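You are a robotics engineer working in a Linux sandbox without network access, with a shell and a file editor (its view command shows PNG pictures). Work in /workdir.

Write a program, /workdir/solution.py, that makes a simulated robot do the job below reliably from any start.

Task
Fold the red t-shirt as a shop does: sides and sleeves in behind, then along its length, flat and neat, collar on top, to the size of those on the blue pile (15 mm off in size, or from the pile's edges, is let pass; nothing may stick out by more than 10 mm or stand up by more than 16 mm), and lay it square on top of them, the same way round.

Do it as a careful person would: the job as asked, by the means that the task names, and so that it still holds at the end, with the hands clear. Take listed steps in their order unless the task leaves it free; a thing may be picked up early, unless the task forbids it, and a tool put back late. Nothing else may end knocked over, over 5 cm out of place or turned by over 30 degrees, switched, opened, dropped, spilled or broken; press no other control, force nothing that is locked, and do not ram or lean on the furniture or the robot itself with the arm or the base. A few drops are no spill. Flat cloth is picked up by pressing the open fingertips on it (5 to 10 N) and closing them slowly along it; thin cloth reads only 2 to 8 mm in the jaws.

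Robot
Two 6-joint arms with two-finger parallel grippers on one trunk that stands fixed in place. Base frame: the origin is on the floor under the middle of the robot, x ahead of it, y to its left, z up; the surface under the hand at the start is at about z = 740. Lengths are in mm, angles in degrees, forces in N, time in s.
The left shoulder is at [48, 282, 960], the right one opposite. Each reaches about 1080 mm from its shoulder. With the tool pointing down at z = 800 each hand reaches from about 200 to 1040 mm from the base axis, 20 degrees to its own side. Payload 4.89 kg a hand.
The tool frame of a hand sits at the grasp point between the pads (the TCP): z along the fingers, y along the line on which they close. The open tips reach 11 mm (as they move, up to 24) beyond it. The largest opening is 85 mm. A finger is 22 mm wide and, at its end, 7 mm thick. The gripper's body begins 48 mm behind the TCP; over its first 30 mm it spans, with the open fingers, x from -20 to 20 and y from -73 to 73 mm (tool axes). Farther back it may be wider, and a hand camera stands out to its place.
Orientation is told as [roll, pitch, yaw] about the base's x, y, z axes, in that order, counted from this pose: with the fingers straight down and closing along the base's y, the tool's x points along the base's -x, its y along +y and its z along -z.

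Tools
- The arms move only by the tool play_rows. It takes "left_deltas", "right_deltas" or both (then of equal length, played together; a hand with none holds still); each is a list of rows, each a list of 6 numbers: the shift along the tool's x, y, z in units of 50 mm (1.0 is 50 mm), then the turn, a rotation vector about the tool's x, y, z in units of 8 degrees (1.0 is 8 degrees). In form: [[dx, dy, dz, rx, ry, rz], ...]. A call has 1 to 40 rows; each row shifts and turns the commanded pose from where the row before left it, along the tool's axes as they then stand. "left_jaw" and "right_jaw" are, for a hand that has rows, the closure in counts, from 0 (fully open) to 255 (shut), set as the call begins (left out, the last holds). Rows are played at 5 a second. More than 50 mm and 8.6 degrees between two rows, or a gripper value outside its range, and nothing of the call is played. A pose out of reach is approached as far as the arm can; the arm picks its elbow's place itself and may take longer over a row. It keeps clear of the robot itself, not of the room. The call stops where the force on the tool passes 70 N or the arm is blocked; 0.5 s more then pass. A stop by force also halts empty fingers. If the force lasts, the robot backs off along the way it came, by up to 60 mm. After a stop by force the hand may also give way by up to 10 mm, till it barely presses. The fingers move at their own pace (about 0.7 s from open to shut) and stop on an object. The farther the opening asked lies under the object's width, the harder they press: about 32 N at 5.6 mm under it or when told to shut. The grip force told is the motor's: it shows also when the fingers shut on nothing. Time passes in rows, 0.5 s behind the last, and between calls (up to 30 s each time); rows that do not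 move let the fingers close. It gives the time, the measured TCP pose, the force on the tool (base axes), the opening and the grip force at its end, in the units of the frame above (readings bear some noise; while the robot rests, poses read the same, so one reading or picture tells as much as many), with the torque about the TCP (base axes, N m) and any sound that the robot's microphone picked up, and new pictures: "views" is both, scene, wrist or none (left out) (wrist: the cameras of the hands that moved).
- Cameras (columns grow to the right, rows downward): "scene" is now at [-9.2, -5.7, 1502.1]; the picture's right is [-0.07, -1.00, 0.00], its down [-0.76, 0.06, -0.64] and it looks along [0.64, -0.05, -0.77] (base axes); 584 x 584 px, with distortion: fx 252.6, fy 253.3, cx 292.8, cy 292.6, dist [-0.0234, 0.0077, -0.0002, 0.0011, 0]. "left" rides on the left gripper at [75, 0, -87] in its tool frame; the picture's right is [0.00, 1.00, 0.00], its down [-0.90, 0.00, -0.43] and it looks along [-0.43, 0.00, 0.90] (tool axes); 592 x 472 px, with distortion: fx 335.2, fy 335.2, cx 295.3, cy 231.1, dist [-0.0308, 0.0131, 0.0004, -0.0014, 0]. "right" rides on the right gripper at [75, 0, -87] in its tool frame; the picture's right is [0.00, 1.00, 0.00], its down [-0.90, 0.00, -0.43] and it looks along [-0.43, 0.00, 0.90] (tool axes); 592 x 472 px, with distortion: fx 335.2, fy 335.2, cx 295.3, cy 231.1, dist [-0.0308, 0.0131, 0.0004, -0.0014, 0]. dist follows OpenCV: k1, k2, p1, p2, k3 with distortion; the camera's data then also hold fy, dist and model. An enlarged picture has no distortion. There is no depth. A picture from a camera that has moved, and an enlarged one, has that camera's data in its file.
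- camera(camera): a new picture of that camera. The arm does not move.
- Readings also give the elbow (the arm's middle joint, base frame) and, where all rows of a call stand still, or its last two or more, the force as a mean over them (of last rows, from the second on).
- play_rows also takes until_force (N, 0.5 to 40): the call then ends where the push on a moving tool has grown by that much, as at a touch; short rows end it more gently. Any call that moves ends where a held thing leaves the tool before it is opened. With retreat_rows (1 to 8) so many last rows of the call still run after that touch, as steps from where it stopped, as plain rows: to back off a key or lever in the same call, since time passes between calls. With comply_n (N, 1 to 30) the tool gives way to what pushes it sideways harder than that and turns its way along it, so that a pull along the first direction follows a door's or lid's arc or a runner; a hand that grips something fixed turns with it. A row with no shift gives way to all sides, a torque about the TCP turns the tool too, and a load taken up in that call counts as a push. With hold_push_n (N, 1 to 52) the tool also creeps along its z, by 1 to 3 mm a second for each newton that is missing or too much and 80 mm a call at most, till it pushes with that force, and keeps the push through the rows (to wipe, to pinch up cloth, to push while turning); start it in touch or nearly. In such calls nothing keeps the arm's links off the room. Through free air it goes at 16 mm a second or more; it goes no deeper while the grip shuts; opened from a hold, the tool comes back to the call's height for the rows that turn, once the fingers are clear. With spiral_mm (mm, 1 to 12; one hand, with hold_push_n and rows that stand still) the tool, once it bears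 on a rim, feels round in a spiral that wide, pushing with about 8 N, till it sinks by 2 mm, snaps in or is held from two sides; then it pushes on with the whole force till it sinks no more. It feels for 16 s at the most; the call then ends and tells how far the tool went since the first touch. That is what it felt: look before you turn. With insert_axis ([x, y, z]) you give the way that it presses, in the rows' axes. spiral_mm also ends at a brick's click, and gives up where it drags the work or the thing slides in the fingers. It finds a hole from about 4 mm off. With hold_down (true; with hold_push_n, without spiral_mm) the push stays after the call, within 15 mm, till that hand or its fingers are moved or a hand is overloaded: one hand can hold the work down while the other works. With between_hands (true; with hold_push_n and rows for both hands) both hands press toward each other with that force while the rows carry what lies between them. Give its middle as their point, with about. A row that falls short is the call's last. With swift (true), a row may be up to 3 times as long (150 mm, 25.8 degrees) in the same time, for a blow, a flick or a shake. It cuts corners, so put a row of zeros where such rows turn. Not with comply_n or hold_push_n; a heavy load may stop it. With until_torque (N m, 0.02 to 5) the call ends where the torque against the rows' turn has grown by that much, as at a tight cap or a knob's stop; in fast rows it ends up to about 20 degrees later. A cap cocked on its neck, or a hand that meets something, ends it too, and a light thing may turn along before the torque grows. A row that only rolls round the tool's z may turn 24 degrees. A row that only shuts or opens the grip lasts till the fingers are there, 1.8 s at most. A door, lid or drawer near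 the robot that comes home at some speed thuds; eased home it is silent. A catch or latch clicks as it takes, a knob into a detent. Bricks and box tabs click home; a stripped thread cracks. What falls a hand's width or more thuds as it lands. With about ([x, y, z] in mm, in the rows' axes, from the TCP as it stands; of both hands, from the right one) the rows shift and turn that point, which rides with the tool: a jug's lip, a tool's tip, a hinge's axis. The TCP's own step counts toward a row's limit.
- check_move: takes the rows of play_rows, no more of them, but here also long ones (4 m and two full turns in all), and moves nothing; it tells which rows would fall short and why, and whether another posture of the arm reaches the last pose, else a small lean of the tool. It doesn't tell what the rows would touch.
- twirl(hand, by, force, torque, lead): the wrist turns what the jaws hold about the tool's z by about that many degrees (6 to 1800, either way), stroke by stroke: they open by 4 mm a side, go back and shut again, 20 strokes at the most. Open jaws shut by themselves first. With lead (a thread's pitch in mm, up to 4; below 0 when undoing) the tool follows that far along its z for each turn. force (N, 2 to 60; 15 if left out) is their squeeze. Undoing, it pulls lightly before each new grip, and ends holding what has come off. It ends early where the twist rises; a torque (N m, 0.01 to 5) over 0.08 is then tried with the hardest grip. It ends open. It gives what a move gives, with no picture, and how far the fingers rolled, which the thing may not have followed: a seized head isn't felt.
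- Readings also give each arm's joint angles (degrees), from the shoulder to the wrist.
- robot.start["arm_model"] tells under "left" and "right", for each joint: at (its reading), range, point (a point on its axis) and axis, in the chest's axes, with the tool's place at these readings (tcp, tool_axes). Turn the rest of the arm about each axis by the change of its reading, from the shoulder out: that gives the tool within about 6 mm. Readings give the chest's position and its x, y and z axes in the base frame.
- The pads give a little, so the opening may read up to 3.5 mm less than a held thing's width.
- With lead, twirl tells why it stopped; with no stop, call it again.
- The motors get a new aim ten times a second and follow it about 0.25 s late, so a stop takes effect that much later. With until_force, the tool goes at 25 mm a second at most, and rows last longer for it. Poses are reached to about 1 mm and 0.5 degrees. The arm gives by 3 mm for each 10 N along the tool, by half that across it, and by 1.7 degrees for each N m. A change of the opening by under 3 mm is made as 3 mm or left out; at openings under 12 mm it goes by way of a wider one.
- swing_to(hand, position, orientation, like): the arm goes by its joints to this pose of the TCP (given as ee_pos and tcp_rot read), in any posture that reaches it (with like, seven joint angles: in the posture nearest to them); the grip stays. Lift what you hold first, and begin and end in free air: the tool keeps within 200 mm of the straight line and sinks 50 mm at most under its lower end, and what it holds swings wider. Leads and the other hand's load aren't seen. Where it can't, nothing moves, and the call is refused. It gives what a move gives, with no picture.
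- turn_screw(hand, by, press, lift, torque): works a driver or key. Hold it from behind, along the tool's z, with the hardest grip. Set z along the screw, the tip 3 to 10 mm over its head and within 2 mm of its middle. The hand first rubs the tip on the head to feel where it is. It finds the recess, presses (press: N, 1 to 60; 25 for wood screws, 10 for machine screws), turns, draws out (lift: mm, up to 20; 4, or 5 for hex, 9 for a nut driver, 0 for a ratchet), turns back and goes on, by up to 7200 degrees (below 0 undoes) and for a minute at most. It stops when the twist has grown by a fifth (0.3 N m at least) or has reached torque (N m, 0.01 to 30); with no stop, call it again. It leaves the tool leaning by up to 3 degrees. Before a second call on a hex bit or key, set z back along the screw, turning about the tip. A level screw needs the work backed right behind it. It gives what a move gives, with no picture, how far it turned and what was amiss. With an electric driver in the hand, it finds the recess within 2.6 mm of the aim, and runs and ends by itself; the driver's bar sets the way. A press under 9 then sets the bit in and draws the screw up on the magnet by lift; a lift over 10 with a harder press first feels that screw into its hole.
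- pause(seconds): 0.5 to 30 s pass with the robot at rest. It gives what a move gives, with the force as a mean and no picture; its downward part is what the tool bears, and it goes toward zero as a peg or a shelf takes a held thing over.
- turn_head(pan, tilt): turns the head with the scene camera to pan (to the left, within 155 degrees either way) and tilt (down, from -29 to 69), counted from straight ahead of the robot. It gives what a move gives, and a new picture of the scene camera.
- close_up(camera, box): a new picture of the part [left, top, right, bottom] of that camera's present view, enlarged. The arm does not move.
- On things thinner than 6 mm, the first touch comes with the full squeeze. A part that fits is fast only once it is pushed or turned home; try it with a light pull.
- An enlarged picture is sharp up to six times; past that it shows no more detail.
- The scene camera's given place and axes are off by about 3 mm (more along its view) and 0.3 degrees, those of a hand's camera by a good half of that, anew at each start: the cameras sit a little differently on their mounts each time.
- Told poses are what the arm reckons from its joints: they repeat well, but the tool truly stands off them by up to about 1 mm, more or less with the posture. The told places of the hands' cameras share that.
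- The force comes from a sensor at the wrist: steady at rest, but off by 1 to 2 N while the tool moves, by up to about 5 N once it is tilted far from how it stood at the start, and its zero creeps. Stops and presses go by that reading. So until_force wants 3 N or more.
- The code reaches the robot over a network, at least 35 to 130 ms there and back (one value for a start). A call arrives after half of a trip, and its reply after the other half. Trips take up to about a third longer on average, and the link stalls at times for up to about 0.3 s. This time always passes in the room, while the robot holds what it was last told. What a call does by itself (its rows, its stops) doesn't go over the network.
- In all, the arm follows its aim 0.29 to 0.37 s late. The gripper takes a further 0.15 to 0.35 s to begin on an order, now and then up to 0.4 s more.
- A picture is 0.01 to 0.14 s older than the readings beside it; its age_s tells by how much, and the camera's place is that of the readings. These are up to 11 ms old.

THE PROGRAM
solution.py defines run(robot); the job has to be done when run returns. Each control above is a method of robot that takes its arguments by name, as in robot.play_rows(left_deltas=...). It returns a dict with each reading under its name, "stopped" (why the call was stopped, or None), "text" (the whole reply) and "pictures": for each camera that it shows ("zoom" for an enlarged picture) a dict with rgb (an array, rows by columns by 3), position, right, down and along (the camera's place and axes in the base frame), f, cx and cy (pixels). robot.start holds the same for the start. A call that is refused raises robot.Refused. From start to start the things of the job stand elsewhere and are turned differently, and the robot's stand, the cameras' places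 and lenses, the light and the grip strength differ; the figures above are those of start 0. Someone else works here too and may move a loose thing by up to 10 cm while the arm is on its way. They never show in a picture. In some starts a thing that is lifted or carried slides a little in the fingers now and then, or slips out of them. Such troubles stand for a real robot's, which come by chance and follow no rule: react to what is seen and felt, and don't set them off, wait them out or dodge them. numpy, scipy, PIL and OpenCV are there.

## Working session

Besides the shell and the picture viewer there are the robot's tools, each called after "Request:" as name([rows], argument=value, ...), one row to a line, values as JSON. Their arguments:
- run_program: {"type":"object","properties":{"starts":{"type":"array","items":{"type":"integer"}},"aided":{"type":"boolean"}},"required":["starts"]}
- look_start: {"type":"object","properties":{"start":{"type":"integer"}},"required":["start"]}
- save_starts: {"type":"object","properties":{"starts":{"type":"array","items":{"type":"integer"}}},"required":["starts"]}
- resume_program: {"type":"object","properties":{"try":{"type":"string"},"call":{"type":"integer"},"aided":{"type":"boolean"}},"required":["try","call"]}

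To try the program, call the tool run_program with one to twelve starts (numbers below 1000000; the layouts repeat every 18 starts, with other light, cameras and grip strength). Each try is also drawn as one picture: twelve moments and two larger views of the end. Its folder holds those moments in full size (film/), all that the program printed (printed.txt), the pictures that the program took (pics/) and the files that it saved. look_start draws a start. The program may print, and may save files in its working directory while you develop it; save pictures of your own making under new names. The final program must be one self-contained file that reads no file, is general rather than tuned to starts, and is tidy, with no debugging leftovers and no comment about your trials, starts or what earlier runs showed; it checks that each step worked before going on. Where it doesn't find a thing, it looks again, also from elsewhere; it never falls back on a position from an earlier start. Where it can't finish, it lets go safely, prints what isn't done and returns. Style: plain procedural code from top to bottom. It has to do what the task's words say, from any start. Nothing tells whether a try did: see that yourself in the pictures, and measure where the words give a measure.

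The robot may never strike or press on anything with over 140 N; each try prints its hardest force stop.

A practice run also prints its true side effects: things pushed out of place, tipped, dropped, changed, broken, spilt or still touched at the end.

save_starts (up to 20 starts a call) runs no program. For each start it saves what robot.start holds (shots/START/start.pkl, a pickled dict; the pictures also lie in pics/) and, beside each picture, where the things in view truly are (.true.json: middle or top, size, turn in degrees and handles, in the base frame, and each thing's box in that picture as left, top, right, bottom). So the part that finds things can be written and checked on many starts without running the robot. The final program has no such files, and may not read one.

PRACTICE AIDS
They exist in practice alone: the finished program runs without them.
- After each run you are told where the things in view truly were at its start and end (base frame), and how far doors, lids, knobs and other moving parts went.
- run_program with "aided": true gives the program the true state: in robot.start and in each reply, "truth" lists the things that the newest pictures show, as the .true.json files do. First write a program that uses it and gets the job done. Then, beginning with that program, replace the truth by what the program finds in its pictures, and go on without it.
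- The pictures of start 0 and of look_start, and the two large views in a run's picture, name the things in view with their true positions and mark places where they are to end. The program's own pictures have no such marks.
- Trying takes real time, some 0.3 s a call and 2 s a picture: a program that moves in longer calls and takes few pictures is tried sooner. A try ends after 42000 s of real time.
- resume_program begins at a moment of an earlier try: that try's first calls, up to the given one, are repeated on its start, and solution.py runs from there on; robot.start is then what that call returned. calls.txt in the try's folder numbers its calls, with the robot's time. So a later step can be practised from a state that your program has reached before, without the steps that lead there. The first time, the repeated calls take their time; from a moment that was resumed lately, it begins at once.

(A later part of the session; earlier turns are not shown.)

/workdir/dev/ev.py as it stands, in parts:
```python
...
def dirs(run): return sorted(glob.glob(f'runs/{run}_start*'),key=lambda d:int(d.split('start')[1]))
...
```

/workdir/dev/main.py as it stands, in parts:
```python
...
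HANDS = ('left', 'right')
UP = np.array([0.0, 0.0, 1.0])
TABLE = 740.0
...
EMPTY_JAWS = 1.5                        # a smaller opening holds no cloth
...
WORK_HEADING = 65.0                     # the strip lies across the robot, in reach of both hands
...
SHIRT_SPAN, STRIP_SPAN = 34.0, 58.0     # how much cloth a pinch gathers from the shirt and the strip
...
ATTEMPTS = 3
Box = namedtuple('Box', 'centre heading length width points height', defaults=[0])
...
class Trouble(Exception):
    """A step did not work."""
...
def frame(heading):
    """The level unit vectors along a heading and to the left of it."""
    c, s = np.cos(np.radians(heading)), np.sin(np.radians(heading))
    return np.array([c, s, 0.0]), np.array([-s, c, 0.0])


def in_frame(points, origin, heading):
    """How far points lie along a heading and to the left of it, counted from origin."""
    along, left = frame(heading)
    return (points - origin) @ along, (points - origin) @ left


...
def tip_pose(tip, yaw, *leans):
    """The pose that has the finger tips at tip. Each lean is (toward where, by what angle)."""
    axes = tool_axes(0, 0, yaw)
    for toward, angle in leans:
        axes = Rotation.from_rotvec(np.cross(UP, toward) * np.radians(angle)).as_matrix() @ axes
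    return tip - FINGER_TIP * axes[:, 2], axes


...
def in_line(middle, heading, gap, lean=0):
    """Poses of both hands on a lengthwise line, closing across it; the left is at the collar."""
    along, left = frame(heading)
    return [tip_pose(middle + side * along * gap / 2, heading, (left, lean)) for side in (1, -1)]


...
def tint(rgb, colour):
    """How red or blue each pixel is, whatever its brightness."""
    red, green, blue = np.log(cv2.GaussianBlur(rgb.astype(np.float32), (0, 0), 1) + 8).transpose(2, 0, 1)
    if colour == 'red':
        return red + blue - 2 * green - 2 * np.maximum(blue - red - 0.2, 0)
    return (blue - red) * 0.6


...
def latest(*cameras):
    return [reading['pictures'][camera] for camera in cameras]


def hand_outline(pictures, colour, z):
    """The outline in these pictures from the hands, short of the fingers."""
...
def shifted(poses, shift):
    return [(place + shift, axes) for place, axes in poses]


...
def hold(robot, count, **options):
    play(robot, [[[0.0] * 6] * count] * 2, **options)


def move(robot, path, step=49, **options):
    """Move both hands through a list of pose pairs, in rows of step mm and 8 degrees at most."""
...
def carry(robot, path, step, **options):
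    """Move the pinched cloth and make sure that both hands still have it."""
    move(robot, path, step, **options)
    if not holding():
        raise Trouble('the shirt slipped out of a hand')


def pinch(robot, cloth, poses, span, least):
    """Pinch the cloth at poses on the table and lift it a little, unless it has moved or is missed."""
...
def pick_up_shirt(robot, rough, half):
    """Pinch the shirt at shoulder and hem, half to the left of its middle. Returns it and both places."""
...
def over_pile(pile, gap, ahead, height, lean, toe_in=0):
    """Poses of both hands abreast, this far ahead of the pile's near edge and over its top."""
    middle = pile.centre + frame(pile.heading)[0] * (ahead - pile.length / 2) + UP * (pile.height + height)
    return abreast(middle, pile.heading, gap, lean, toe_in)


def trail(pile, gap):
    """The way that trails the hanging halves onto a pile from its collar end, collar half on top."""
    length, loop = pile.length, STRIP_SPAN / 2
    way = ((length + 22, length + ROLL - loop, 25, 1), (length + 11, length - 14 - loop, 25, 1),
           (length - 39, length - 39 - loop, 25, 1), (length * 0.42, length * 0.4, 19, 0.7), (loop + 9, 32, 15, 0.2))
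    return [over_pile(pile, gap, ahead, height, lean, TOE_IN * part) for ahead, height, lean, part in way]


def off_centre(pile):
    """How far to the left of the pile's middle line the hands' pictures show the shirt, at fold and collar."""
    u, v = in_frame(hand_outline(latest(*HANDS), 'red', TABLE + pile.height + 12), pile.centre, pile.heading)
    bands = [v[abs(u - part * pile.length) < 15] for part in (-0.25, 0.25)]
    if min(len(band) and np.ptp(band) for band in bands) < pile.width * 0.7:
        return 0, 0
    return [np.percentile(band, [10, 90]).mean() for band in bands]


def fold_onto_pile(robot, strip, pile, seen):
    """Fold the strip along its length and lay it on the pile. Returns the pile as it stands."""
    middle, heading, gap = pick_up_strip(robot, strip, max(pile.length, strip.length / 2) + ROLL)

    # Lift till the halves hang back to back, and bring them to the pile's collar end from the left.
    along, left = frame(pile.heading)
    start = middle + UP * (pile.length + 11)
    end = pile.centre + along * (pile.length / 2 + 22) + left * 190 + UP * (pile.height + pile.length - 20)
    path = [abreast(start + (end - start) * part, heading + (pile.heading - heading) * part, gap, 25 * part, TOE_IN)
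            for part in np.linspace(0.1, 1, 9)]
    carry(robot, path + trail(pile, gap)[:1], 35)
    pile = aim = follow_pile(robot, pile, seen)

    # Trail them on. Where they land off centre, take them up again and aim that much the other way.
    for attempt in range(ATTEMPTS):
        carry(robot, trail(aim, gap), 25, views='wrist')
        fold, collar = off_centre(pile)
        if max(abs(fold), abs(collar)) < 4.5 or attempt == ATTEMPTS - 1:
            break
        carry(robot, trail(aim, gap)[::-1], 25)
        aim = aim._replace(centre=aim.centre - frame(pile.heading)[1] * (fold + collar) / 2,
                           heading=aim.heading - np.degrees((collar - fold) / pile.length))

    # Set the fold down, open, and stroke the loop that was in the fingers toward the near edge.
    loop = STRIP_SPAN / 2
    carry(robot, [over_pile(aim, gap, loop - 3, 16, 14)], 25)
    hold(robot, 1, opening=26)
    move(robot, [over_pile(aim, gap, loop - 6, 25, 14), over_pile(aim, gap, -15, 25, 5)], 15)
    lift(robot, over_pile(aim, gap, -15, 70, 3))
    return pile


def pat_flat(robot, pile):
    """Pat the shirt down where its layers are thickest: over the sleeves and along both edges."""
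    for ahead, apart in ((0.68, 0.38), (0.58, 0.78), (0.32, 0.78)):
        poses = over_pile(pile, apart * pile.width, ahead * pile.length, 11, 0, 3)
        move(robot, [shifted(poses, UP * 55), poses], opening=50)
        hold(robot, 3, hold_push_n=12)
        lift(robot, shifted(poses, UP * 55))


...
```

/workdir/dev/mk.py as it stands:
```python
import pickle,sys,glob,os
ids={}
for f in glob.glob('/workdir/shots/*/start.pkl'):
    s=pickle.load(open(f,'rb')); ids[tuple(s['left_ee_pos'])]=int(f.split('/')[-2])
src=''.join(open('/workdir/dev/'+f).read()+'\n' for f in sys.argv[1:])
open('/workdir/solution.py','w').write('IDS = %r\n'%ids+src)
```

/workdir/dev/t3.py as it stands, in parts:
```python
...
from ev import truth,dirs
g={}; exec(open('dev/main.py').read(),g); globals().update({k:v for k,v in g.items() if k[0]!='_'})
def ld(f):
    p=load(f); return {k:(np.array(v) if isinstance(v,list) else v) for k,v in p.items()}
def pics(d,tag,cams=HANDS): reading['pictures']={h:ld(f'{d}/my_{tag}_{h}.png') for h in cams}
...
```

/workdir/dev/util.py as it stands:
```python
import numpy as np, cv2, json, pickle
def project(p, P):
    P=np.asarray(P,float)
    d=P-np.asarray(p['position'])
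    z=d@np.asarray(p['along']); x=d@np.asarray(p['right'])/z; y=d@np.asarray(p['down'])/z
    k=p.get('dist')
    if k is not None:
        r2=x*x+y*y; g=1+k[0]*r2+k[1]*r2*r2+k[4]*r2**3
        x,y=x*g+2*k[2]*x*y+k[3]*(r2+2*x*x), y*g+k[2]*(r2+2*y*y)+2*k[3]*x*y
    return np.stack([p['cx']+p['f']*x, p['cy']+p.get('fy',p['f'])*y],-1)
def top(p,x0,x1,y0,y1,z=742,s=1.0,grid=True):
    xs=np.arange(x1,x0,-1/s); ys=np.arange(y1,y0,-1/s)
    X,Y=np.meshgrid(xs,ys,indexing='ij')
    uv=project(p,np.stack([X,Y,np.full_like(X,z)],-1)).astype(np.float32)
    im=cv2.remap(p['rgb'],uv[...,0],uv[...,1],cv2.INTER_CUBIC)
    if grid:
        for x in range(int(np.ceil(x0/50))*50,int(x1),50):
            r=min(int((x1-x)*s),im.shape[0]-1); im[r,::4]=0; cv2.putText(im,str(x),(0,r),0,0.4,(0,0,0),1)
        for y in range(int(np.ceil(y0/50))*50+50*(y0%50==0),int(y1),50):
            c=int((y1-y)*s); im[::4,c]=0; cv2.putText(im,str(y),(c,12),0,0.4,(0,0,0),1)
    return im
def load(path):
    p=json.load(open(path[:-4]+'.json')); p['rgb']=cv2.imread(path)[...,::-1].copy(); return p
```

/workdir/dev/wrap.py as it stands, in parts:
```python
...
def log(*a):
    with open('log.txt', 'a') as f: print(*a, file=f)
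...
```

View /workdir/dev/t.png

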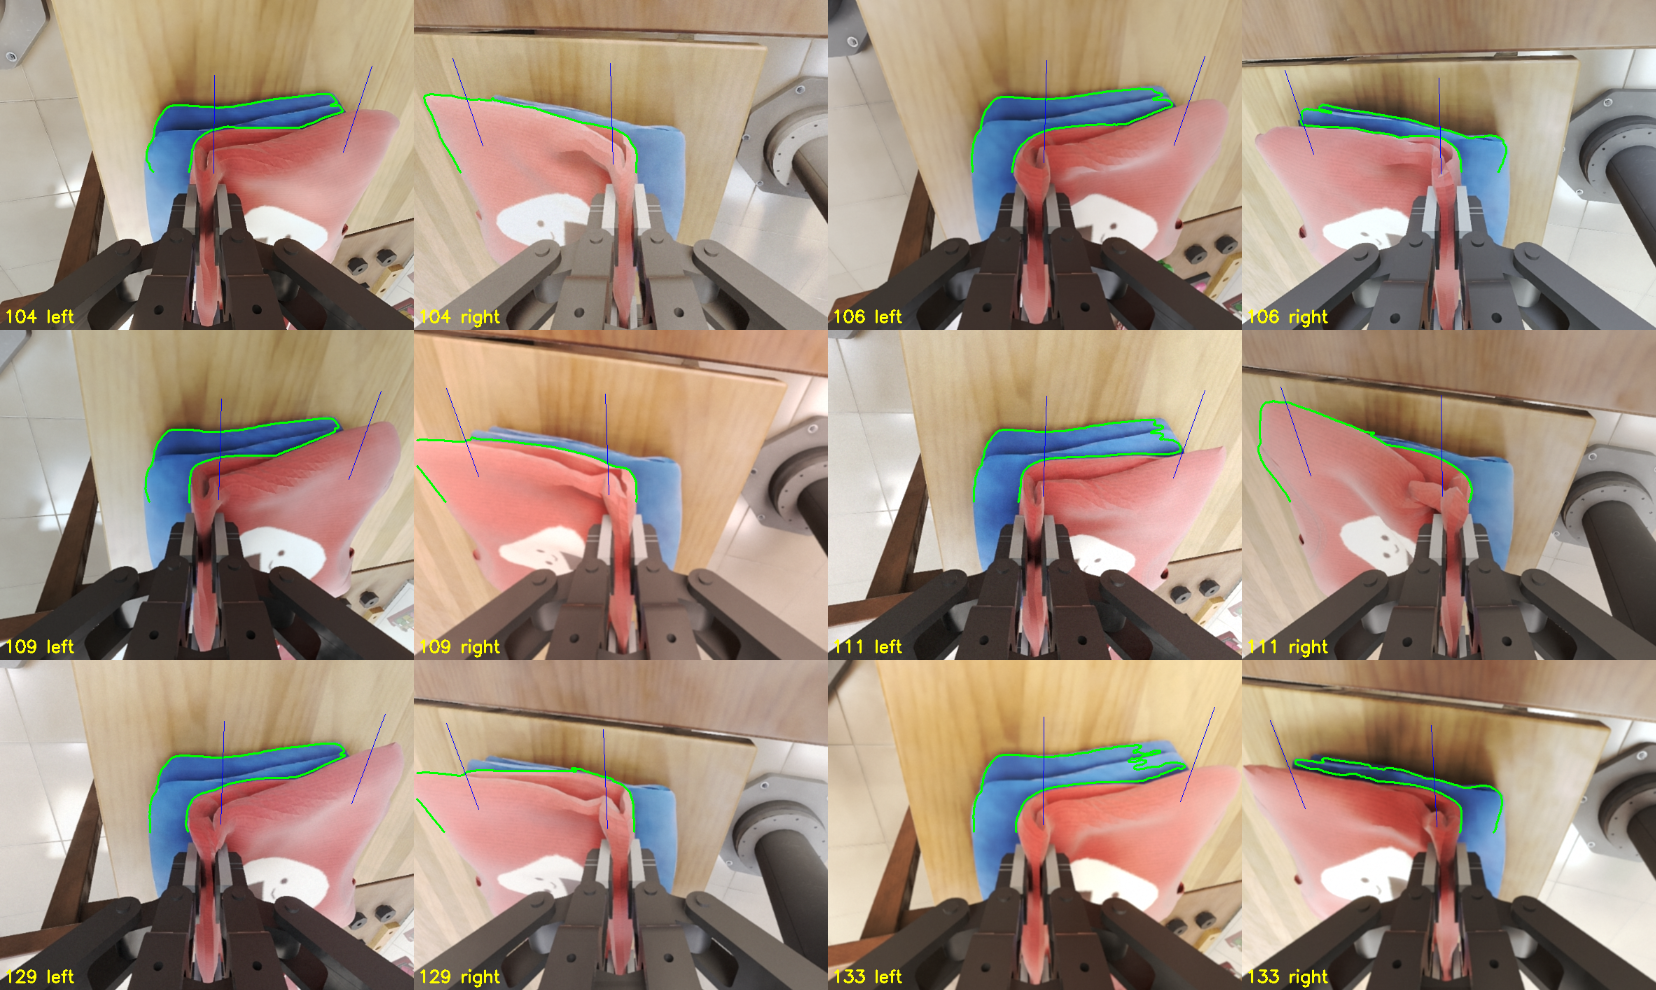

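```bash
cd /workdir; python3 - <<'E'
s=open('dev/main.py').read()
a="        return red + blue - 2 * green - 2 * np.maximum(blue - red - 0.2, 0)\n"
assert a in s
s=s.replace(a,"        return np.maximum(red + blue - 2 * green - 2 * np.maximum(blue - red - 0.2, 0), -0.15)\n")
open('dev/main.py','w').write(s)
E
cat > dev/t27.py <<'E'
from t3 import *
import re
def sides(u,v,at,w=10):
    k=abs(u-at)<w
    if k.sum()<4 or v[k].max()<50 or v[k].min()>-50: return np.nan,np.nan
    return np.median(v[k&(v>v[k].max()-6)]),np.median(v[k&(v<v[k].min()+6)])
E=[]
for d in dirs(sys.argv[1]):
    s=int(d.split('start')[1]); L=open(d+'/log.txt').read()
    x=[float(a) for a in re.findall(r'-?\d+\.\d',re.search(r'RESULT follow_pile (.*)',L)[1])]; pile=Box(np.array([x[0],x[1],740]),x[2],x[3],x[4],None,x[5])
    out=[]
    for k in range(1,1+len(glob.glob(d+'/my_foldontopile*left.png'))):
        pics(d,'foldontopile%d'%k); o=off_centre(pile); out.append('%5.1f %5.1f'%tuple(o))
    u,v=in_frame(hand_outline(latest(*HANDS),'red',740+pile.height+12),pile.centre,pile.heading); lk=[sides(u,v,a) for a in (-50,0,30,50)]
    H=int(re.findall(r'HEIGHT (\d+)',L)[1]); ps=[ld(f'{d}/my_survey{k}_right.png') for k in (3,4)]
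    u,v=in_frame(hand_outline(ps,'red',740+H-4),pile.centre,pile.heading); f=[sides(u,v,a) for a in (-50,0,30,50)]
    print(s,' | '.join(out).ljust(40),'look',*['%5.1f'%np.mean(a) for a in lk],'final',*['%5.1f'%np.mean(a) for a in f],' W look',*['%3.0f'%-np.diff(a)[0] for a in lk],'final',*['%3.0f'%-np.diff(a)[0] for a in f])
    E.append(np.mean(f,1)-np.mean(lk,1))
print(np.nanmean(E,0).round(1),np.nanstd(E,0).round(1))
E
python3 dev/t27.py 014
```

```text
104  -0.7  -4.4 |  -5.8   0.7                look  -5.3  -4.4  -0.1   0.9 final  -2.8   0.6   2.6   2.9  W look 175 178 188 191 final 172 177 180 180
106   2.5   8.5 |   0.8   8.1 |   0.1   6.3  look  -0.2   1.0   4.8   6.0 final  -3.8  -1.0   0.5   0.9  W look 169 167 176 178 final 170 172 173 172
108  -3.5   4.6 | -10.9   1.6                look -11.0  -9.6  -2.5   0.6 final  -9.8  -6.9  -4.7  -3.9  W look 173 178 181 182 final 168 175 182 181
109   1.3   5.2 |   1.5   5.8 |   1.3   6.5  look   2.3   1.6   6.7   7.1 final  -0.5   1.2   2.6   2.4  W look 172 182 189 191 final 175 181 187 188
110  -0.5  -6.0 |  -5.3  -4.2                look  -4.8  -3.0  -3.8  -4.0 final  -3.3  -1.8  -1.8  -1.9  W look 169 167 177 183 final 166 172 177 180
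111  -1.6 -16.6 |  -2.4 -12.7 |  -3.4  -4.6  look  -2.5  -4.1  -4.9  -3.9 final  -3.8  -2.8  -1.1  -2.5  W look 171 174 190 198 final 168 183 190 192
113   0.9  -5.4 |  -4.2  -4.7                look  -4.0  -5.6  -6.0  -5.4 final  -7.1  -3.7  -3.1  -3.7  W look 171 176 188 192 final 171 181 184 184
114   3.2   2.9 |   1.1   6.2 |  -0.4   5.8  look   0.6  -1.0   2.1   4.8 final  -0.5   2.2   5.0   6.1  W look 179 187 191 194 final 175 182 183 185
129  -3.5   6.2 |  -4.3   7.6                look  -3.9  -3.3   4.4   8.0 final  -1.4   1.2   6.0   6.5  W look 181 189 192 194 final 174 183 188 188
133   1.3   0.4 |  -0.1   1.5 |  -4.5   0.2  look  -4.2  -3.5  -1.8  -1.2 final  -7.4  -5.7  -2.6  -1.2  W look 168 168 176 178 final 166 173 179 179
134   3.5   9.2 |  -7.3   3.5                look  -7.2  -6.8  -2.0   2.8 final -10.9  -8.8  -6.3  -5.7  W look 173 178 181 180 final 167 171 174 174
135   2.7   3.6 |   1.5   3.2 |  -3.1   3.0  look  -2.2  -3.5   1.3   2.8 final  -7.4  -6.0  -4.5  -4.1  W look 165 167 176 179 final 166 173 177 176
[-1.4  0.9 -0.5 -1.9] [2.5 2.6 3.4 3.7]
```

```bash
cd /workdir; python3 - <<'E'
s=open('dev/main.py').read()
def rep(a,b,n=1):
    global s
    assert s.count(a)==n,(a,s.count(a)); s=s.replace(a,b)
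def between(a,b,new):
    global s
    i=s.index(a); j=s.index(b,i); s=s[:i]+new+s[j:]
between('def off_centre','def fold_onto_pile','''def off_centre(pile):
    """How far left of the pile's middle line the hands' pictures show the shoulders; 0 if they don't."""
    u, v = in_frame(hand_outline(latest(*HANDS), 'red', TABLE + pile.height + 12), pile.centre, pile.heading)
    band = v[abs(u - pile.length / 4) < 15]
    return (band.min() + band.max()) / 2 if len(band) and np.ptp(band) > 0.7 * pile.width else 0


''')
between('        fold, collar = off_centre','    # Set the fold down','''        off = off_centre(pile)
        if abs(off) < 9 or attempt == ATTEMPTS - 1:
            break
        carry(robot, trail(aim, gap)[::-1], 25)
        aim = aim._replace(centre=aim.centre - frame(aim.heading)[1] * off * 0.45, heading=aim.heading - off / 6)

''')
rep("Where they land off centre, take them up again and aim that much the other way.","Where they land off centre, take them up again and aim the other way.")
between('    for ahead, apart in ((0.68','        hold(robot, 3, hold_push_n=12)','''    for ahead, apart, opening in ((0.62, 0.22, 16), (0.58, 0.78, 50), (0.32, 0.78, 50)):
        poses = over_pile(pile, apart * pile.width, ahead * pile.length, 11, 0, 3)
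        move(robot, [shifted(poses, UP * 55), poses], opening=opening)
''')
open('dev/main.py','w').write(s)
E
sed -n 1,50p dev/main.py; sed -n '/^def hand_pose/,$p' dev/main.py
```

```text
"""Fold the red t-shirt as a shop does and lay it square on the blue pile.

Both hands pinch the shirt on its left fold line and lift it, so that the left side falls in
behind. They trail the right side onto the table and lay the body over it, which leaves a strip,
face up, with both sides behind. They pinch the strip across its middle and lift it, so that the
halves hang back to back, trail it onto the pile with the collar half on top, and pat it flat.

Lengths are in mm and angles in degrees. A heading points from a shirt's hem to its collar.
"""
from collections import namedtuple

import cv2
import numpy as np
from scipy import ndimage
from scipy.spatial import cKDTree
from scipy.spatial.transform import Rotation
from scipy.stats import theilslopes

HANDS = ('left', 'right')
UP = np.array([0.0, 0.0, 1.0])
TABLE = 740.0
FINGER_TIP = 24.0                       # the shut tips lie this far beyond the TCP
HAND_CAMERA = np.array([75.0, 0.0, -87.0])
HAND_WIDTH = 120.0                      # hands closer together than this have to lean apart
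CLEAR_ROWS = 250                        # rows of a hand's picture that its fingers leave free
EMPTY_JAWS = 1.5                        # a smaller opening holds no cloth
ALL_LAYERS = 4.9                        # a smaller opening has missed the side under the strip
WORK_HEADING = 65.0                     # the strip lies across the robot, in reach of both hands
WORK_SHIFT = np.array([-47.0, 72.0, 0])  # and this far from the shirt's middle, clear of the pile
PILE_RIM = (7.0, 10.5, 5.0)             # what a pile's soft outline lacks in length, width and height
SHIRT_SPAN, STRIP_SPAN = 34.0, 58.0     # how much cloth a pinch gathers from the shirt and the strip
INSET = 32.0                            # the strip is pinched this far inside its edges
TOE_IN = 20.0                           # fingers leaning together keep the hanging strip from flaring
SPREAD = 11.0                           # the strip widens by this much when it is folded
ROLL = 9.0                              # the last fold takes up this much of the collar half
TOLERANCE = 15.0
ATTEMPTS = 3

Box = namedtuple('Box', 'centre heading length width points height', defaults=[0])
reading = {}                            # the robot's latest reply


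class Trouble(Exception):
    """A step did not work."""


# ---------------------------------------------------------------- geometry

def frame(heading):
    """The level unit vectors along a heading and to the left of it."""
def hand_pose(hand):
    return np.array(reading[hand + '_ee_pos']), tool_axes(*reading[hand + '_tcp_rot'])


def shifted(poses, shift):
    return [(place + shift, axes) for place, axes in poses]


def play(robot, rows, opening=None, **options):
    """Play a list of rows for each hand, with the jaws set to an opening if one is given."""
    for hand, deltas in zip(HANDS, rows):
        options[hand + '_deltas'] = deltas
        if opening is not None:
            options[hand + '_jaw'] = round(255 * (1 - opening / 85))
    reading.update(robot.play_rows(**options))
    if reading['stopped'] and 'until_force' not in options:
        raise Trouble(f"a move was stopped ({reading['stopped']})")


def hold(robot, count, **options):
    play(robot, [[[0.0] * 6] * count] * 2, **options)


def move(robot, path, step=49, **options):
    """Move both hands through a list of pose pairs, in rows of step mm and 8 degrees at most."""
    poses, rows = [hand_pose(hand) for hand in HANDS], [[], []]
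    for goals in path:
        shifts = [goal[0] - pose[0] for pose, goal in zip(poses, goals)]
        turns = [Rotation.from_matrix(pose[1].T @ goal[1]).as_rotvec() for pose, goal in zip(poses, goals)]
        count = int(max(np.linalg.norm(shifts, axis=1).max() / step, np.degrees(np.linalg.norm(turns, axis=1).max()) / 8)) + 1
        for deltas, pose, shift, turn in zip(rows, poses, shifts, turns):
            for row in range(count):
                axes = pose[1] @ Rotation.from_rotvec(turn * row / count).as_matrix()
                deltas.append((np.r_[axes.T @ shift / 50, np.degrees(turn) / 8] / count).tolist())
        poses = goals
    if 'views' in options:
        rows = [deltas + [[0.0] * 6] * 2 for deltas in rows]    # the arms settle before a picture
    for first in range(0, len(rows[0]), 40):
        play(robot, [deltas[first:first + 40] for deltas in rows], **options)
        if reading['stopped']:
            return
    for hand, (place, _) in zip(HANDS, poses):
        if np.linalg.norm(hand_pose(hand)[0] - place) > 15:
            raise Trouble(f'the {hand} hand fell short of its goal')


def lift(robot, poses, step=49, **options):
    """Raise both hands to poses, going on where cloth that falls from the fingers stops them."""
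    try:
        move(robot, [poses], step, **options)
    except Trouble:
        move(robot, [poses], step, **options)


def move_aside(robot):
    """Take both hands up and out of the head's view of the table."""
    apart = [(np.array([place[0], place[1] + side * 60, max(place[2], TABLE + 230)]), axes)
             for side, (place, axes) in zip((1, -1), map(hand_pose, HANDS))]
    move(robot, [apart, [tip_pose(np.array([640, side * 380, TABLE + 300]), 0) for side in (1, -1)]])


def holding(least=EMPTY_JAWS):
    return all(least < reading[hand + '_opening'] < 20 for hand in HANDS)


def carry(robot, path, step, **options):
    """Move the pinched cloth and make sure that both hands still have it."""
    move(robot, path, step, **options)
    if not holding():
        raise Trouble('the shirt slipped out of a hand')


def pinch(robot, cloth, poses, span, least):
    """Pinch the cloth at poses on the table and lift it a little, unless it has moved or is missed."""
    move(robot, [shifted(poses, UP * 90), shifted(poses, UP * 45)], opening=span, views='wrist')
    if not lies_still(cloth):
        return False
    move(robot, [shifted(poses, UP * 4)])
    hold(robot, 4, hold_push_n=7)
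    hold(robot, 2, opening=0, hold_push_n=7)
    if holding(least):
        lift(robot, shifted(poses, UP * 55), 30, opening=0)
        if holding():
            return True
        move(robot, [shifted(poses, UP * 5)], 30)
    hold(robot, 2, opening=span, hold_push_n=7)                 # spreads the cloth out again
    lift(robot, shifted(poses, UP * 90))
    return False


def let_go(robot):
    """Set down whatever the hands hold, open them and take them clear."""
    try:
        poses = [hand_pose(hand) for hand in HANDS]
        if any(EMPTY_JAWS < reading[hand + '_opening'] < 15 for hand in HANDS):
            drop = min(place[2] for place, _ in poses) - TABLE - 50
            move(robot, [shifted(poses, -UP * max(drop, 0))], until_force=6)
        hold(robot, 2, opening=40)
        lift(robot, shifted(map(hand_pose, HANDS), UP * 100))
    except (Trouble, robot.Refused) as trouble:
        print('The hands could not be taken clear:', trouble)


# ---------------------------------------------------------------- the job

def find(robot, colour):
    """Find the red shirt or the blue pile roughly, if need be with the hands aside and the head turned."""
    reading.update(robot.camera(camera='scene'))
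    box = scene_box(colour)
    for pan in (0, -25, 25):
        if box is None:
            move_aside(robot)
            reading.update(robot.turn_head(pan=pan, tilt=52))
            box = scene_box(colour)
    if box is None:
        raise Trouble(f'no {"spread red shirt" if colour == "red" else "blue pile"} is to be seen')
    return box


def survey(robot, box):
    """Take two pictures with the right hand high over a box. Returns them and the height of its top."""
    pictures = []
    for side in (1, -1):
        spot = box.centre + frame(box.heading)[1] * side * 65
        move(robot, [[hand_pose('left'), view_pose(spot, box.heading, 430)]], views='both')
        pictures += latest('right')
    return pictures, height_of(box, pictures)


def measure_pile(robot):
    """Measure the pile from above. Also returns how the head's camera saw it."""
    for _ in range(ATTEMPTS):
        rough = find(robot, 'blue')
        pictures, height = survey(robot, rough)
        seen = scene_box('blue', rough)
        if height and seen and same_place(seen, rough, 6):
            pile = fit_box(hand_outline(pictures, 'blue', TABLE + height - 4), rough.heading, (0.25, 0.8))
            if same_size(pile, seen, 25):
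                length, width, height = np.add([pile.length, pile.width, height], PILE_RIM)
                return pile._replace(length=length, width=width, height=height), seen
        move_aside(robot)
    raise Trouble('the pile could not be measured')


def measure_shirt(robot, rough, attempt):
    """Measure the spread shirt with a hand over each half, from another side at each attempt."""
    along, left = frame(rough.heading)
    middle = rough.centre + left * (45 - 40 * attempt) + UP * 165
    poses = [tip_pose(middle + along * (rough.length / 2 - 55) + left * 25, rough.heading, (-along, 10)),
             tip_pose(middle - along * (rough.length / 2 - 36) - left * 25, rough.heading)]
    move(robot, [[poses[0], hand_pose('right')], poses], opening=SHIRT_SPAN, views='wrist')
    return fit_box(hand_outline(latest(*HANDS), 'red', TABLE + 3), rough.heading, (0.02, 0.5))


def pick_up_shirt(robot, rough, half):
    """Pinch the shirt at shoulder and hem, half to the left of its middle. Returns it and both places."""
    for attempt in range(ATTEMPTS):
        shirt = measure_shirt(robot, rough, attempt)
        if same_size(shirt, rough, 22) and same_place(shirt, rough, 30):
            along, left = frame(shirt.heading)
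            u, v = in_frame(shirt.points, shirt.centre, shirt.heading)
            shoulder, hem = u[abs(v - half) < 4].max(initial=0) - 20, 17 - shirt.length / 2
            grip = shirt.centre + along * (shoulder + hem) / 2 + left * half
            if shoulder > 0 and pinch(robot, shirt, in_line(grip, shirt.heading, shoulder - hem), SHIRT_SPAN, EMPTY_JAWS):
                return shirt, shoulder, hem
        move_aside(robot)
        rough = find(robot, 'red')
    raise Trouble('the shirt could not be picked up')


def fold_sides(robot, rough, width):
    """Fold both sides and sleeves in behind. Returns where the strip of this width should now lie."""
    half = width / 2 + 5
    shirt, shoulder, hem = pick_up_shirt(robot, rough, half)
    gap = shoulder - hem + 3
    along, left = frame(shirt.heading)
    grip = shirt.centre + along * (shoulder + hem) / 2 + left * half
    hang = half + abs(in_frame(shirt.points, shirt.centre, shirt.heading)[1]).max() - 3

    # Lift till the left side hangs behind the body, and turn to the work place.
    along, left = frame(WORK_HEADING)
    spot = shirt.centre + WORK_SHIFT
    base = spot + along * (shoulder + hem) / 2 - left * half
    start = base + left * 210
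    carry(robot, [in_line(grip + (start - grip) * part + UP * hang * rise, shirt.heading + (WORK_HEADING - shirt.heading) * part, gap)
                  for part, rise in ((0.1, 0.37), (0.25, 0.57), (0.45, 0.75), (0.7, 0.91), (1, 1))], 45)

    # Trail the right sleeve and side flat onto the table and see where the side's edge lies.
    carry(robot, [in_line(base + left * across + UP * height, WORK_HEADING, gap)
                  for across, height in ((140, hang - 30), (-70, 95), (-110, 92))], 30, views='wrist')
    u, v = in_frame(hand_outline(latest('right'), 'red', TABLE + 3), base, WORK_HEADING)
    edge = v[(u > -gap / 2 - 5) & (v > -40)]
    if len(edge) < 10:
        raise Trouble("the shirt's right side did not come to lie on the table")
    fold = np.percentile(edge, 85) - (shirt.width / 2 - half) - 13

    # Swing the body over that side, round the fold, and lay it down with the left side under it.
    arc = ((-0.28, 0.8, 0), (0, 0.92, 0), (0.175, 0.785, 0), (0.58, 0.436, 17), (0.872, 0.145, 35), (1, 0.064, 35))
    path = [in_line(base + left * (fold + across * width) + UP * height * width, WORK_HEADING, gap, lean)
            for across, height, lean in arc]
    carry(robot, path, 27)
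    hold(robot, 1, opening=20)
    move(robot, [shifted(path[-1], left * 35 + UP * 50)])
    return Box(spot + left * (fold + 7), WORK_HEADING, shirt.length, width, None)


def measure_strip(robot, rough):
    """Measure the strip with a hand over each end, looking again where it isn't as expected."""
    for attempt in range(ATTEMPTS):
        along, left = frame(rough.heading)
        middle = rough.centre + UP * (170 + 30 * attempt) - left * 25 * attempt
        move(robot, [[tip_pose(middle + along * part * rough.length, rough.heading) for part in (0.35, -0.26)]], views='wrist')
        strip = fit_box(hand_outline(latest(*HANDS), 'red', TABLE + 6), rough.heading, (0.05, 0.8))
        if same_size(strip, rough, TOLERANCE + 5):
            return strip
        if strip:
            rough = rough._replace(centre=strip.centre, heading=strip.heading)
    raise Trouble('the sides did not fold in to the width of the pile')


def turning(strip):
    """Where the hands pass between standing in line over the strip and standing abreast."""
    along, left = frame(strip.heading)
    return [tip_pose(strip.centre + side * (along + left) * 90 + UP * 150, strip.heading - 90 * side) for side in (1, -1)]


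def pick_up_strip(robot, rough, length):
    """Pinch the strip through all layers near both edges, this far from its collar. Returns middle, heading, gap."""
    for attempt in range(ATTEMPTS):
        strip = rough = measure_strip(robot, rough)
        along, left = frame(strip.heading)
        middle, gap = strip.centre + along * (strip.length / 2 - length), strip.width - 2 * INSET
        move(robot, [turning(strip)])
        if pinch(robot, strip, abreast(middle, strip.heading, gap), STRIP_SPAN + 4 * attempt, ALL_LAYERS):
            return middle, strip.heading, gap
        move(robot, [turning(strip)])
    raise Trouble('the strip could not be picked up with all its layers')


def follow_pile(robot, pile, seen):
    """The pile as it stands now, judged by how the head's camera sees it now and saw it before."""
    for _ in range(ATTEMPTS):
        reading.update(robot.camera(camera='scene'))
        now = scene_box('blue', seen)
        if same_size(now, seen, 14):
            if same_place(now, seen, 5):
                return pile
            return pile._replace(centre=pile.centre + now.centre - seen.centre, heading=pile.heading + now.heading - seen.heading)
        carry(robot, [shifted(map(hand_pose, HANDS), np.array([0, 90, 15]))], 35)
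    raise Trouble('the pile is no longer to be seen')


def over_pile(pile, gap, ahead, height, lean, toe_in=0):
    """Poses of both hands abreast, this far ahead of the pile's near edge and over its top."""
    middle = pile.centre + frame(pile.heading)[0] * (ahead - pile.length / 2) + UP * (pile.height + height)
    return abreast(middle, pile.heading, gap, lean, toe_in)


def trail(pile, gap):
    """The way that trails the hanging halves onto a pile from its collar end, collar half on top."""
    length, loop = pile.length, STRIP_SPAN / 2
    way = ((length + 22, length + ROLL - loop, 25, 1), (length + 11, length - 14 - loop, 25, 1),
           (length - 39, length - 39 - loop, 25, 1), (length * 0.42, length * 0.4, 19, 0.7), (loop + 9, 32, 15, 0.2))
    return [over_pile(pile, gap, ahead, height, lean, TOE_IN * part) for ahead, height, lean, part in way]


def off_centre(pile):
    """How far left of the pile's middle line the hands' pictures show the shoulders; 0 if they don't."""
    u, v = in_frame(hand_outline(latest(*HANDS), 'red', TABLE + pile.height + 12), pile.centre, pile.heading)
    band = v[abs(u - pile.length / 4) < 15]
    return (band.min() + band.max()) / 2 if len(band) and np.ptp(band) > 0.7 * pile.width else 0


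def fold_onto_pile(robot, strip, pile, seen):
    """Fold the strip along its length and lay it on the pile. Returns the pile as it stands."""
    middle, heading, gap = pick_up_strip(robot, strip, max(pile.length, strip.length / 2) + ROLL)

    # Lift till the halves hang back to back, and bring them to the pile's collar end from the left.
    along, left = frame(pile.heading)
    start = middle + UP * (pile.length + 11)
    end = pile.centre + along * (pile.length / 2 + 22) + left * 190 + UP * (pile.height + pile.length - 20)
    path = [abreast(start + (end - start) * part, heading + (pile.heading - heading) * part, gap, 25 * part, TOE_IN)
            for part in np.linspace(0.1, 1, 9)]
    carry(robot, path + trail(pile, gap)[:1], 35)
    pile = aim = follow_pile(robot, pile, seen)

    # Trail them on. Where they land off centre, take them up again and aim the other way.
    for attempt in range(ATTEMPTS):
        carry(robot, trail(aim, gap), 25, views='wrist')
        off = off_centre(pile)
        if abs(off) < 9 or attempt == ATTEMPTS - 1:
            break
        carry(robot, trail(aim, gap)[::-1], 25)
        aim = aim._replace(centre=aim.centre - frame(aim.heading)[1] * off * 0.45, heading=aim.heading - off / 6)

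    # Set the fold down, open, and stroke the loop that was in the fingers toward the near edge.
    loop = STRIP_SPAN / 2
    carry(robot, [over_pile(aim, gap, loop - 3, 16, 14)], 25)
    hold(robot, 1, opening=26)
    move(robot, [over_pile(aim, gap, loop - 6, 25, 14), over_pile(aim, gap, -15, 25, 5)], 15)
    lift(robot, over_pile(aim, gap, -15, 70, 3))
    return pile


def pat_flat(robot, pile):
    """Pat the shirt down where its layers are thickest: over the sleeves and along both edges."""
    for ahead, apart, opening in ((0.62, 0.22, 16), (0.58, 0.78, 50), (0.32, 0.78, 50)):
        poses = over_pile(pile, apart * pile.width, ahead * pile.length, 11, 0, 3)
        move(robot, [shifted(poses, UP * 55), poses], opening=opening)
        hold(robot, 3, hold_push_n=12)
        lift(robot, shifted(poses, UP * 55))


def inspect(robot, pile):
    """Take the hands clear, look at the shirt from above and check it against the pile."""
    left_hand, right_hand = abreast(pile.centre + UP * (pile.height + 170), pile.heading, 250)
    move(robot, [[left_hand, right_hand], shifted([left_hand], np.array([0, 270, 60])) + shifted([right_hand], UP * 60)])
    pictures, height = survey(robot, pile)
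    points = hand_outline(pictures, 'red', TABLE + (height or pile.height + 15) - 1)
    u, v = in_frame(points, pile.centre, pile.heading)
    if len(u) < 50:
        raise Trouble('the shirt is not to be seen on the pile')
    over = np.array([u.max(), -u.min(), v.max(), -v.min()]) - np.repeat([pile.length, pile.width], 2) / 2
    size = f'{np.ptp(u):.0f} x {np.ptp(v):.0f} mm on a pile of {pile.length:.0f} x {pile.width:.0f} mm'
    if max(abs(over).max(), abs(over[:2].sum()), abs(over[2:].sum())) > TOLERANCE:
        raise Trouble(f'the shirt lies {size}, with an edge {abs(over).max():.0f} mm off')
    print(f'Done: the shirt lies folded, {size}, its edges within {abs(over).max():.0f} mm.')


def run(robot):
    reading.update(robot.start)
    try:
        shirt = find(robot, 'red')
        pile, seen = measure_pile(robot)
        strip = fold_sides(robot, shirt, pile.width - SPREAD)
        pile = fold_onto_pile(robot, strip, pile, seen)
        pat_flat(robot, pile)
        inspect(robot, pile)
    except (Trouble, robot.Refused) as trouble:
        let_go(robot)
        print('Not done: the shirt does not lie folded square on the pile, as', trouble)
```

```bash
cd /workdir; python3 - <<'E'
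s=open('dev/main.py').read()
def rep(a,b,n=1):
    global s
    assert s.count(a)==n,(a,s.count(a)); s=s.replace(a,b)
rep('''WORK_SHIFT = np.array([-47.0, 72.0, 0])  # and''','''WORK_SHIFT = np.array([-47, 72, 0])     # and''')
rep('''        count = int(max(np.linalg.norm(shifts, axis=1).max() / step, np.degrees(np.linalg.norm(turns, axis=1).max()) / 8)) + 1
''','''        longest, widest = np.linalg.norm([shifts, np.degrees(turns)], axis=2).max(axis=1)
        count = int(max(longest / step, widest / 8)) + 1
''')
rep('''            grip = shirt.centre + along * (shoulder + hem) / 2 + left * half
            if shoulder > 0 and pinch(robot, shirt, in_line(grip, shirt.heading, shoulder - hem), SHIRT_SPAN, EMPTY_JAWS):
                return shirt, shoulder, hem
''','''            grip, gap = shirt.centre + along * (shoulder + hem) / 2 + left * half, shoulder - hem
            if shoulder > 0 and pinch(robot, shirt, in_line(grip, shirt.heading, gap), SHIRT_SPAN, EMPTY_JAWS):
                return shirt, grip, gap
''')
rep('''    """Pinch the shirt at shoulder and hem, half to the left of its middle. Returns it and both places."""''',
    '''    """Pinch shoulder and hem, half to the left of the middle. Returns the shirt, the hands' middle and gap."""''')
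rep('''    shirt, shoulder, hem = pick_up_shirt(robot, rough, half)
    gap = shoulder - hem + 3
    along, left = frame(shirt.heading)
    grip = shirt.centre + along * (shoulder + hem) / 2 + left * half
''','''    shirt, grip, gap = pick_up_shirt(robot, rough, half)
    gap += 3                                                    # keeps the fold line taut
''')
rep('''    base = spot + along * (shoulder + hem) / 2 - left * half
    start = base + left * 210
    carry(robot, [in_line(grip + (start - grip) * part + UP * hang * rise, shirt.heading + (WORK_HEADING - shirt.heading) * part, gap)
''','''    base = spot + along * in_frame(grip, shirt.centre, shirt.heading)[0] - left * half
    shift, turn = base + left * 210 - grip, WORK_HEADING - shirt.heading
    carry(robot, [in_line(grip + shift * part + UP * hang * rise, shirt.heading + turn * part, gap)
''')
rep('''    # Swing the body over that side, round the fold, and lay it down with the left side under it.
''','''    # Swing the body over that side, round the fold, and lay it down with the left side under it.
    # The arc is given in strip widths from the fold, with the fingers' lean.
''')
rep('''        move(robot, [[tip_pose(middle + along * part * rough.length, rough.heading) for part in (0.35, -0.26)]], views='wrist')
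''','''        poses = [tip_pose(middle + along * part * rough.length, rough.heading) for part in (0.35, -0.26)]
        move(robot, [poses], views='wrist')
''')
rep('''    return [tip_pose(strip.centre + side * (along + left) * 90 + UP * 150, strip.heading - 90 * side) for side in (1, -1)]
''','''    middle = strip.centre + UP * 150
    return [tip_pose(middle + side * (along + left) * 90, strip.heading - 90 * side) for side in (1, -1)]
''')
rep('''    """Pinch the strip through all layers near both edges, this far from its collar. Returns middle, heading, gap."""''',
    '''    """Pinch all layers near both edges, this far from the collar. Returns the hands' middle, heading and gap."""''')
rep('''            return pile._replace(centre=pile.centre + now.centre - seen.centre, heading=pile.heading + now.heading - seen.heading)
''','''            return pile._replace(centre=pile.centre + now.centre - seen.centre,
                                 heading=pile.heading + now.heading - seen.heading)
''')
rep('''    move(robot, [[left_hand, right_hand], shifted([left_hand], np.array([0, 270, 60])) + shifted([right_hand], UP * 60)])
''','''    aside = (left_hand[0] + [0, 270, 60], left_hand[1])
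    move(robot, [[left_hand, right_hand], [aside, right_hand]])
''')
rep('''    """The way that trails the hanging halves onto a pile from its collar end, collar half on top."""
    length, loop = pile.length, STRIP_SPAN / 2
''','''    """The way that trails the hanging halves onto a pile from its collar end, collar half on top."""
    length = pile.length
''')
rep('''    loop = STRIP_SPAN / 2
    carry(''','''    carry(''')
i=s.index('def trail'); j=s.index('def pat_flat')
s=s[:i]+s[i:j].replace('- loop','- LOOP').replace('(loop +','(LOOP +').replace('gap, loop','gap, LOOP')+s[j:]
rep('''INSET = 32.0 ''','''LOOP = STRIP_SPAN / 2                   # the strip's fold stands this far up between the fingers
INSET = 32.0 ''')
rep('''    raise Trouble('the shirt could not be picked up')''','''    raise Trouble('the shirt could not be picked up')''')
rep('''        print('Not done: the shirt does not lie folded square on the pile, as', trouble)''','''        print(f'Not done: the shirt does not lie folded square on the pile ({trouble}).')''')
rep('''f'the shirt lies {size}, with an edge''','''f'it measures {size}, with an edge''')
open('dev/main.py','w').write(s)
E
awk 'length>120{print FNR": "length}' dev/main.py; python3 -m pyflakes dev/main.py 2>&1 | head; cat > dev/vf.py <<'E'
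_height_of = height_of
def height_of(box, pictures):
    return 36 if box.height == 0 else 57
E
python3 dev/mk.py main.py vf.py; python3 dev/fake.py $(seq 100 117) 2>&1 | cut -c1-150 | paste - - | sed 's/Done: the shirt lies folded, //'
```

```text
python3.13: No module named pyflakes
200 x 180 mm on a pile of 199 x 179 mm, its edges within 2 mm.	100 calls 41 time 63 []
200 x 180 mm on a pile of 199 x 179 mm, its edges within 2 mm.	101 calls 41 time 63 []
200 x 180 mm on a pile of 198 x 179 mm, its edges within 2 mm.	102 calls 41 time 64 []
200 x 180 mm on a pile of 199 x 179 mm, its edges within 2 mm.	103 calls 41 time 63 []
200 x 180 mm on a pile of 198 x 179 mm, its edges within 2 mm.	104 calls 41 time 63 []
199 x 180 mm on a pile of 198 x 179 mm, its edges within 2 mm.	105 calls 41 time 65 []
199 x 180 mm on a pile of 199 x 179 mm, its edges within 2 mm.	106 calls 41 time 65 []
200 x 180 mm on a pile of 199 x 179 mm, its edges within 2 mm.	107 calls 41 time 63 []
199 x 180 mm on a pile of 199 x 179 mm, its edges within 2 mm.	108 calls 41 time 65 []
200 x 180 mm on a pile of 198 x 179 mm, its edges within 2 mm.	109 calls 41 time 63 []
199 x 180 mm on a pile of 198 x 179 mm, its edges within 2 mm.	110 calls 41 time 63 []
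199 x 180 mm on a pile of 198 x 179 mm, its edges within 2 mm.	111 calls 41 time 63 []
200 x 180 mm on a pile of 198 x 179 mm, its edges within 2 mm.	112 calls 41 time 63 []
199 x 180 mm on a pile of 199 x 179 mm, its edges within 2 mm.	113 calls 41 time 63 []
199 x 180 mm on a pile of 198 x 179 mm, its edges within 2 mm.	114 calls 41 time 63 []
200 x 180 mm on a pile of 199 x 179 mm, its edges within 2 mm.	115 calls 41 time 64 []
200 x 180 mm on a pile of 198 x 179 mm, its edges within 2 mm.	116 calls 41 time 64 []
200 x 180 mm on a pile of 198 x 179 mm, its edges within 2 mm.	117 calls 41 time 65 []
```

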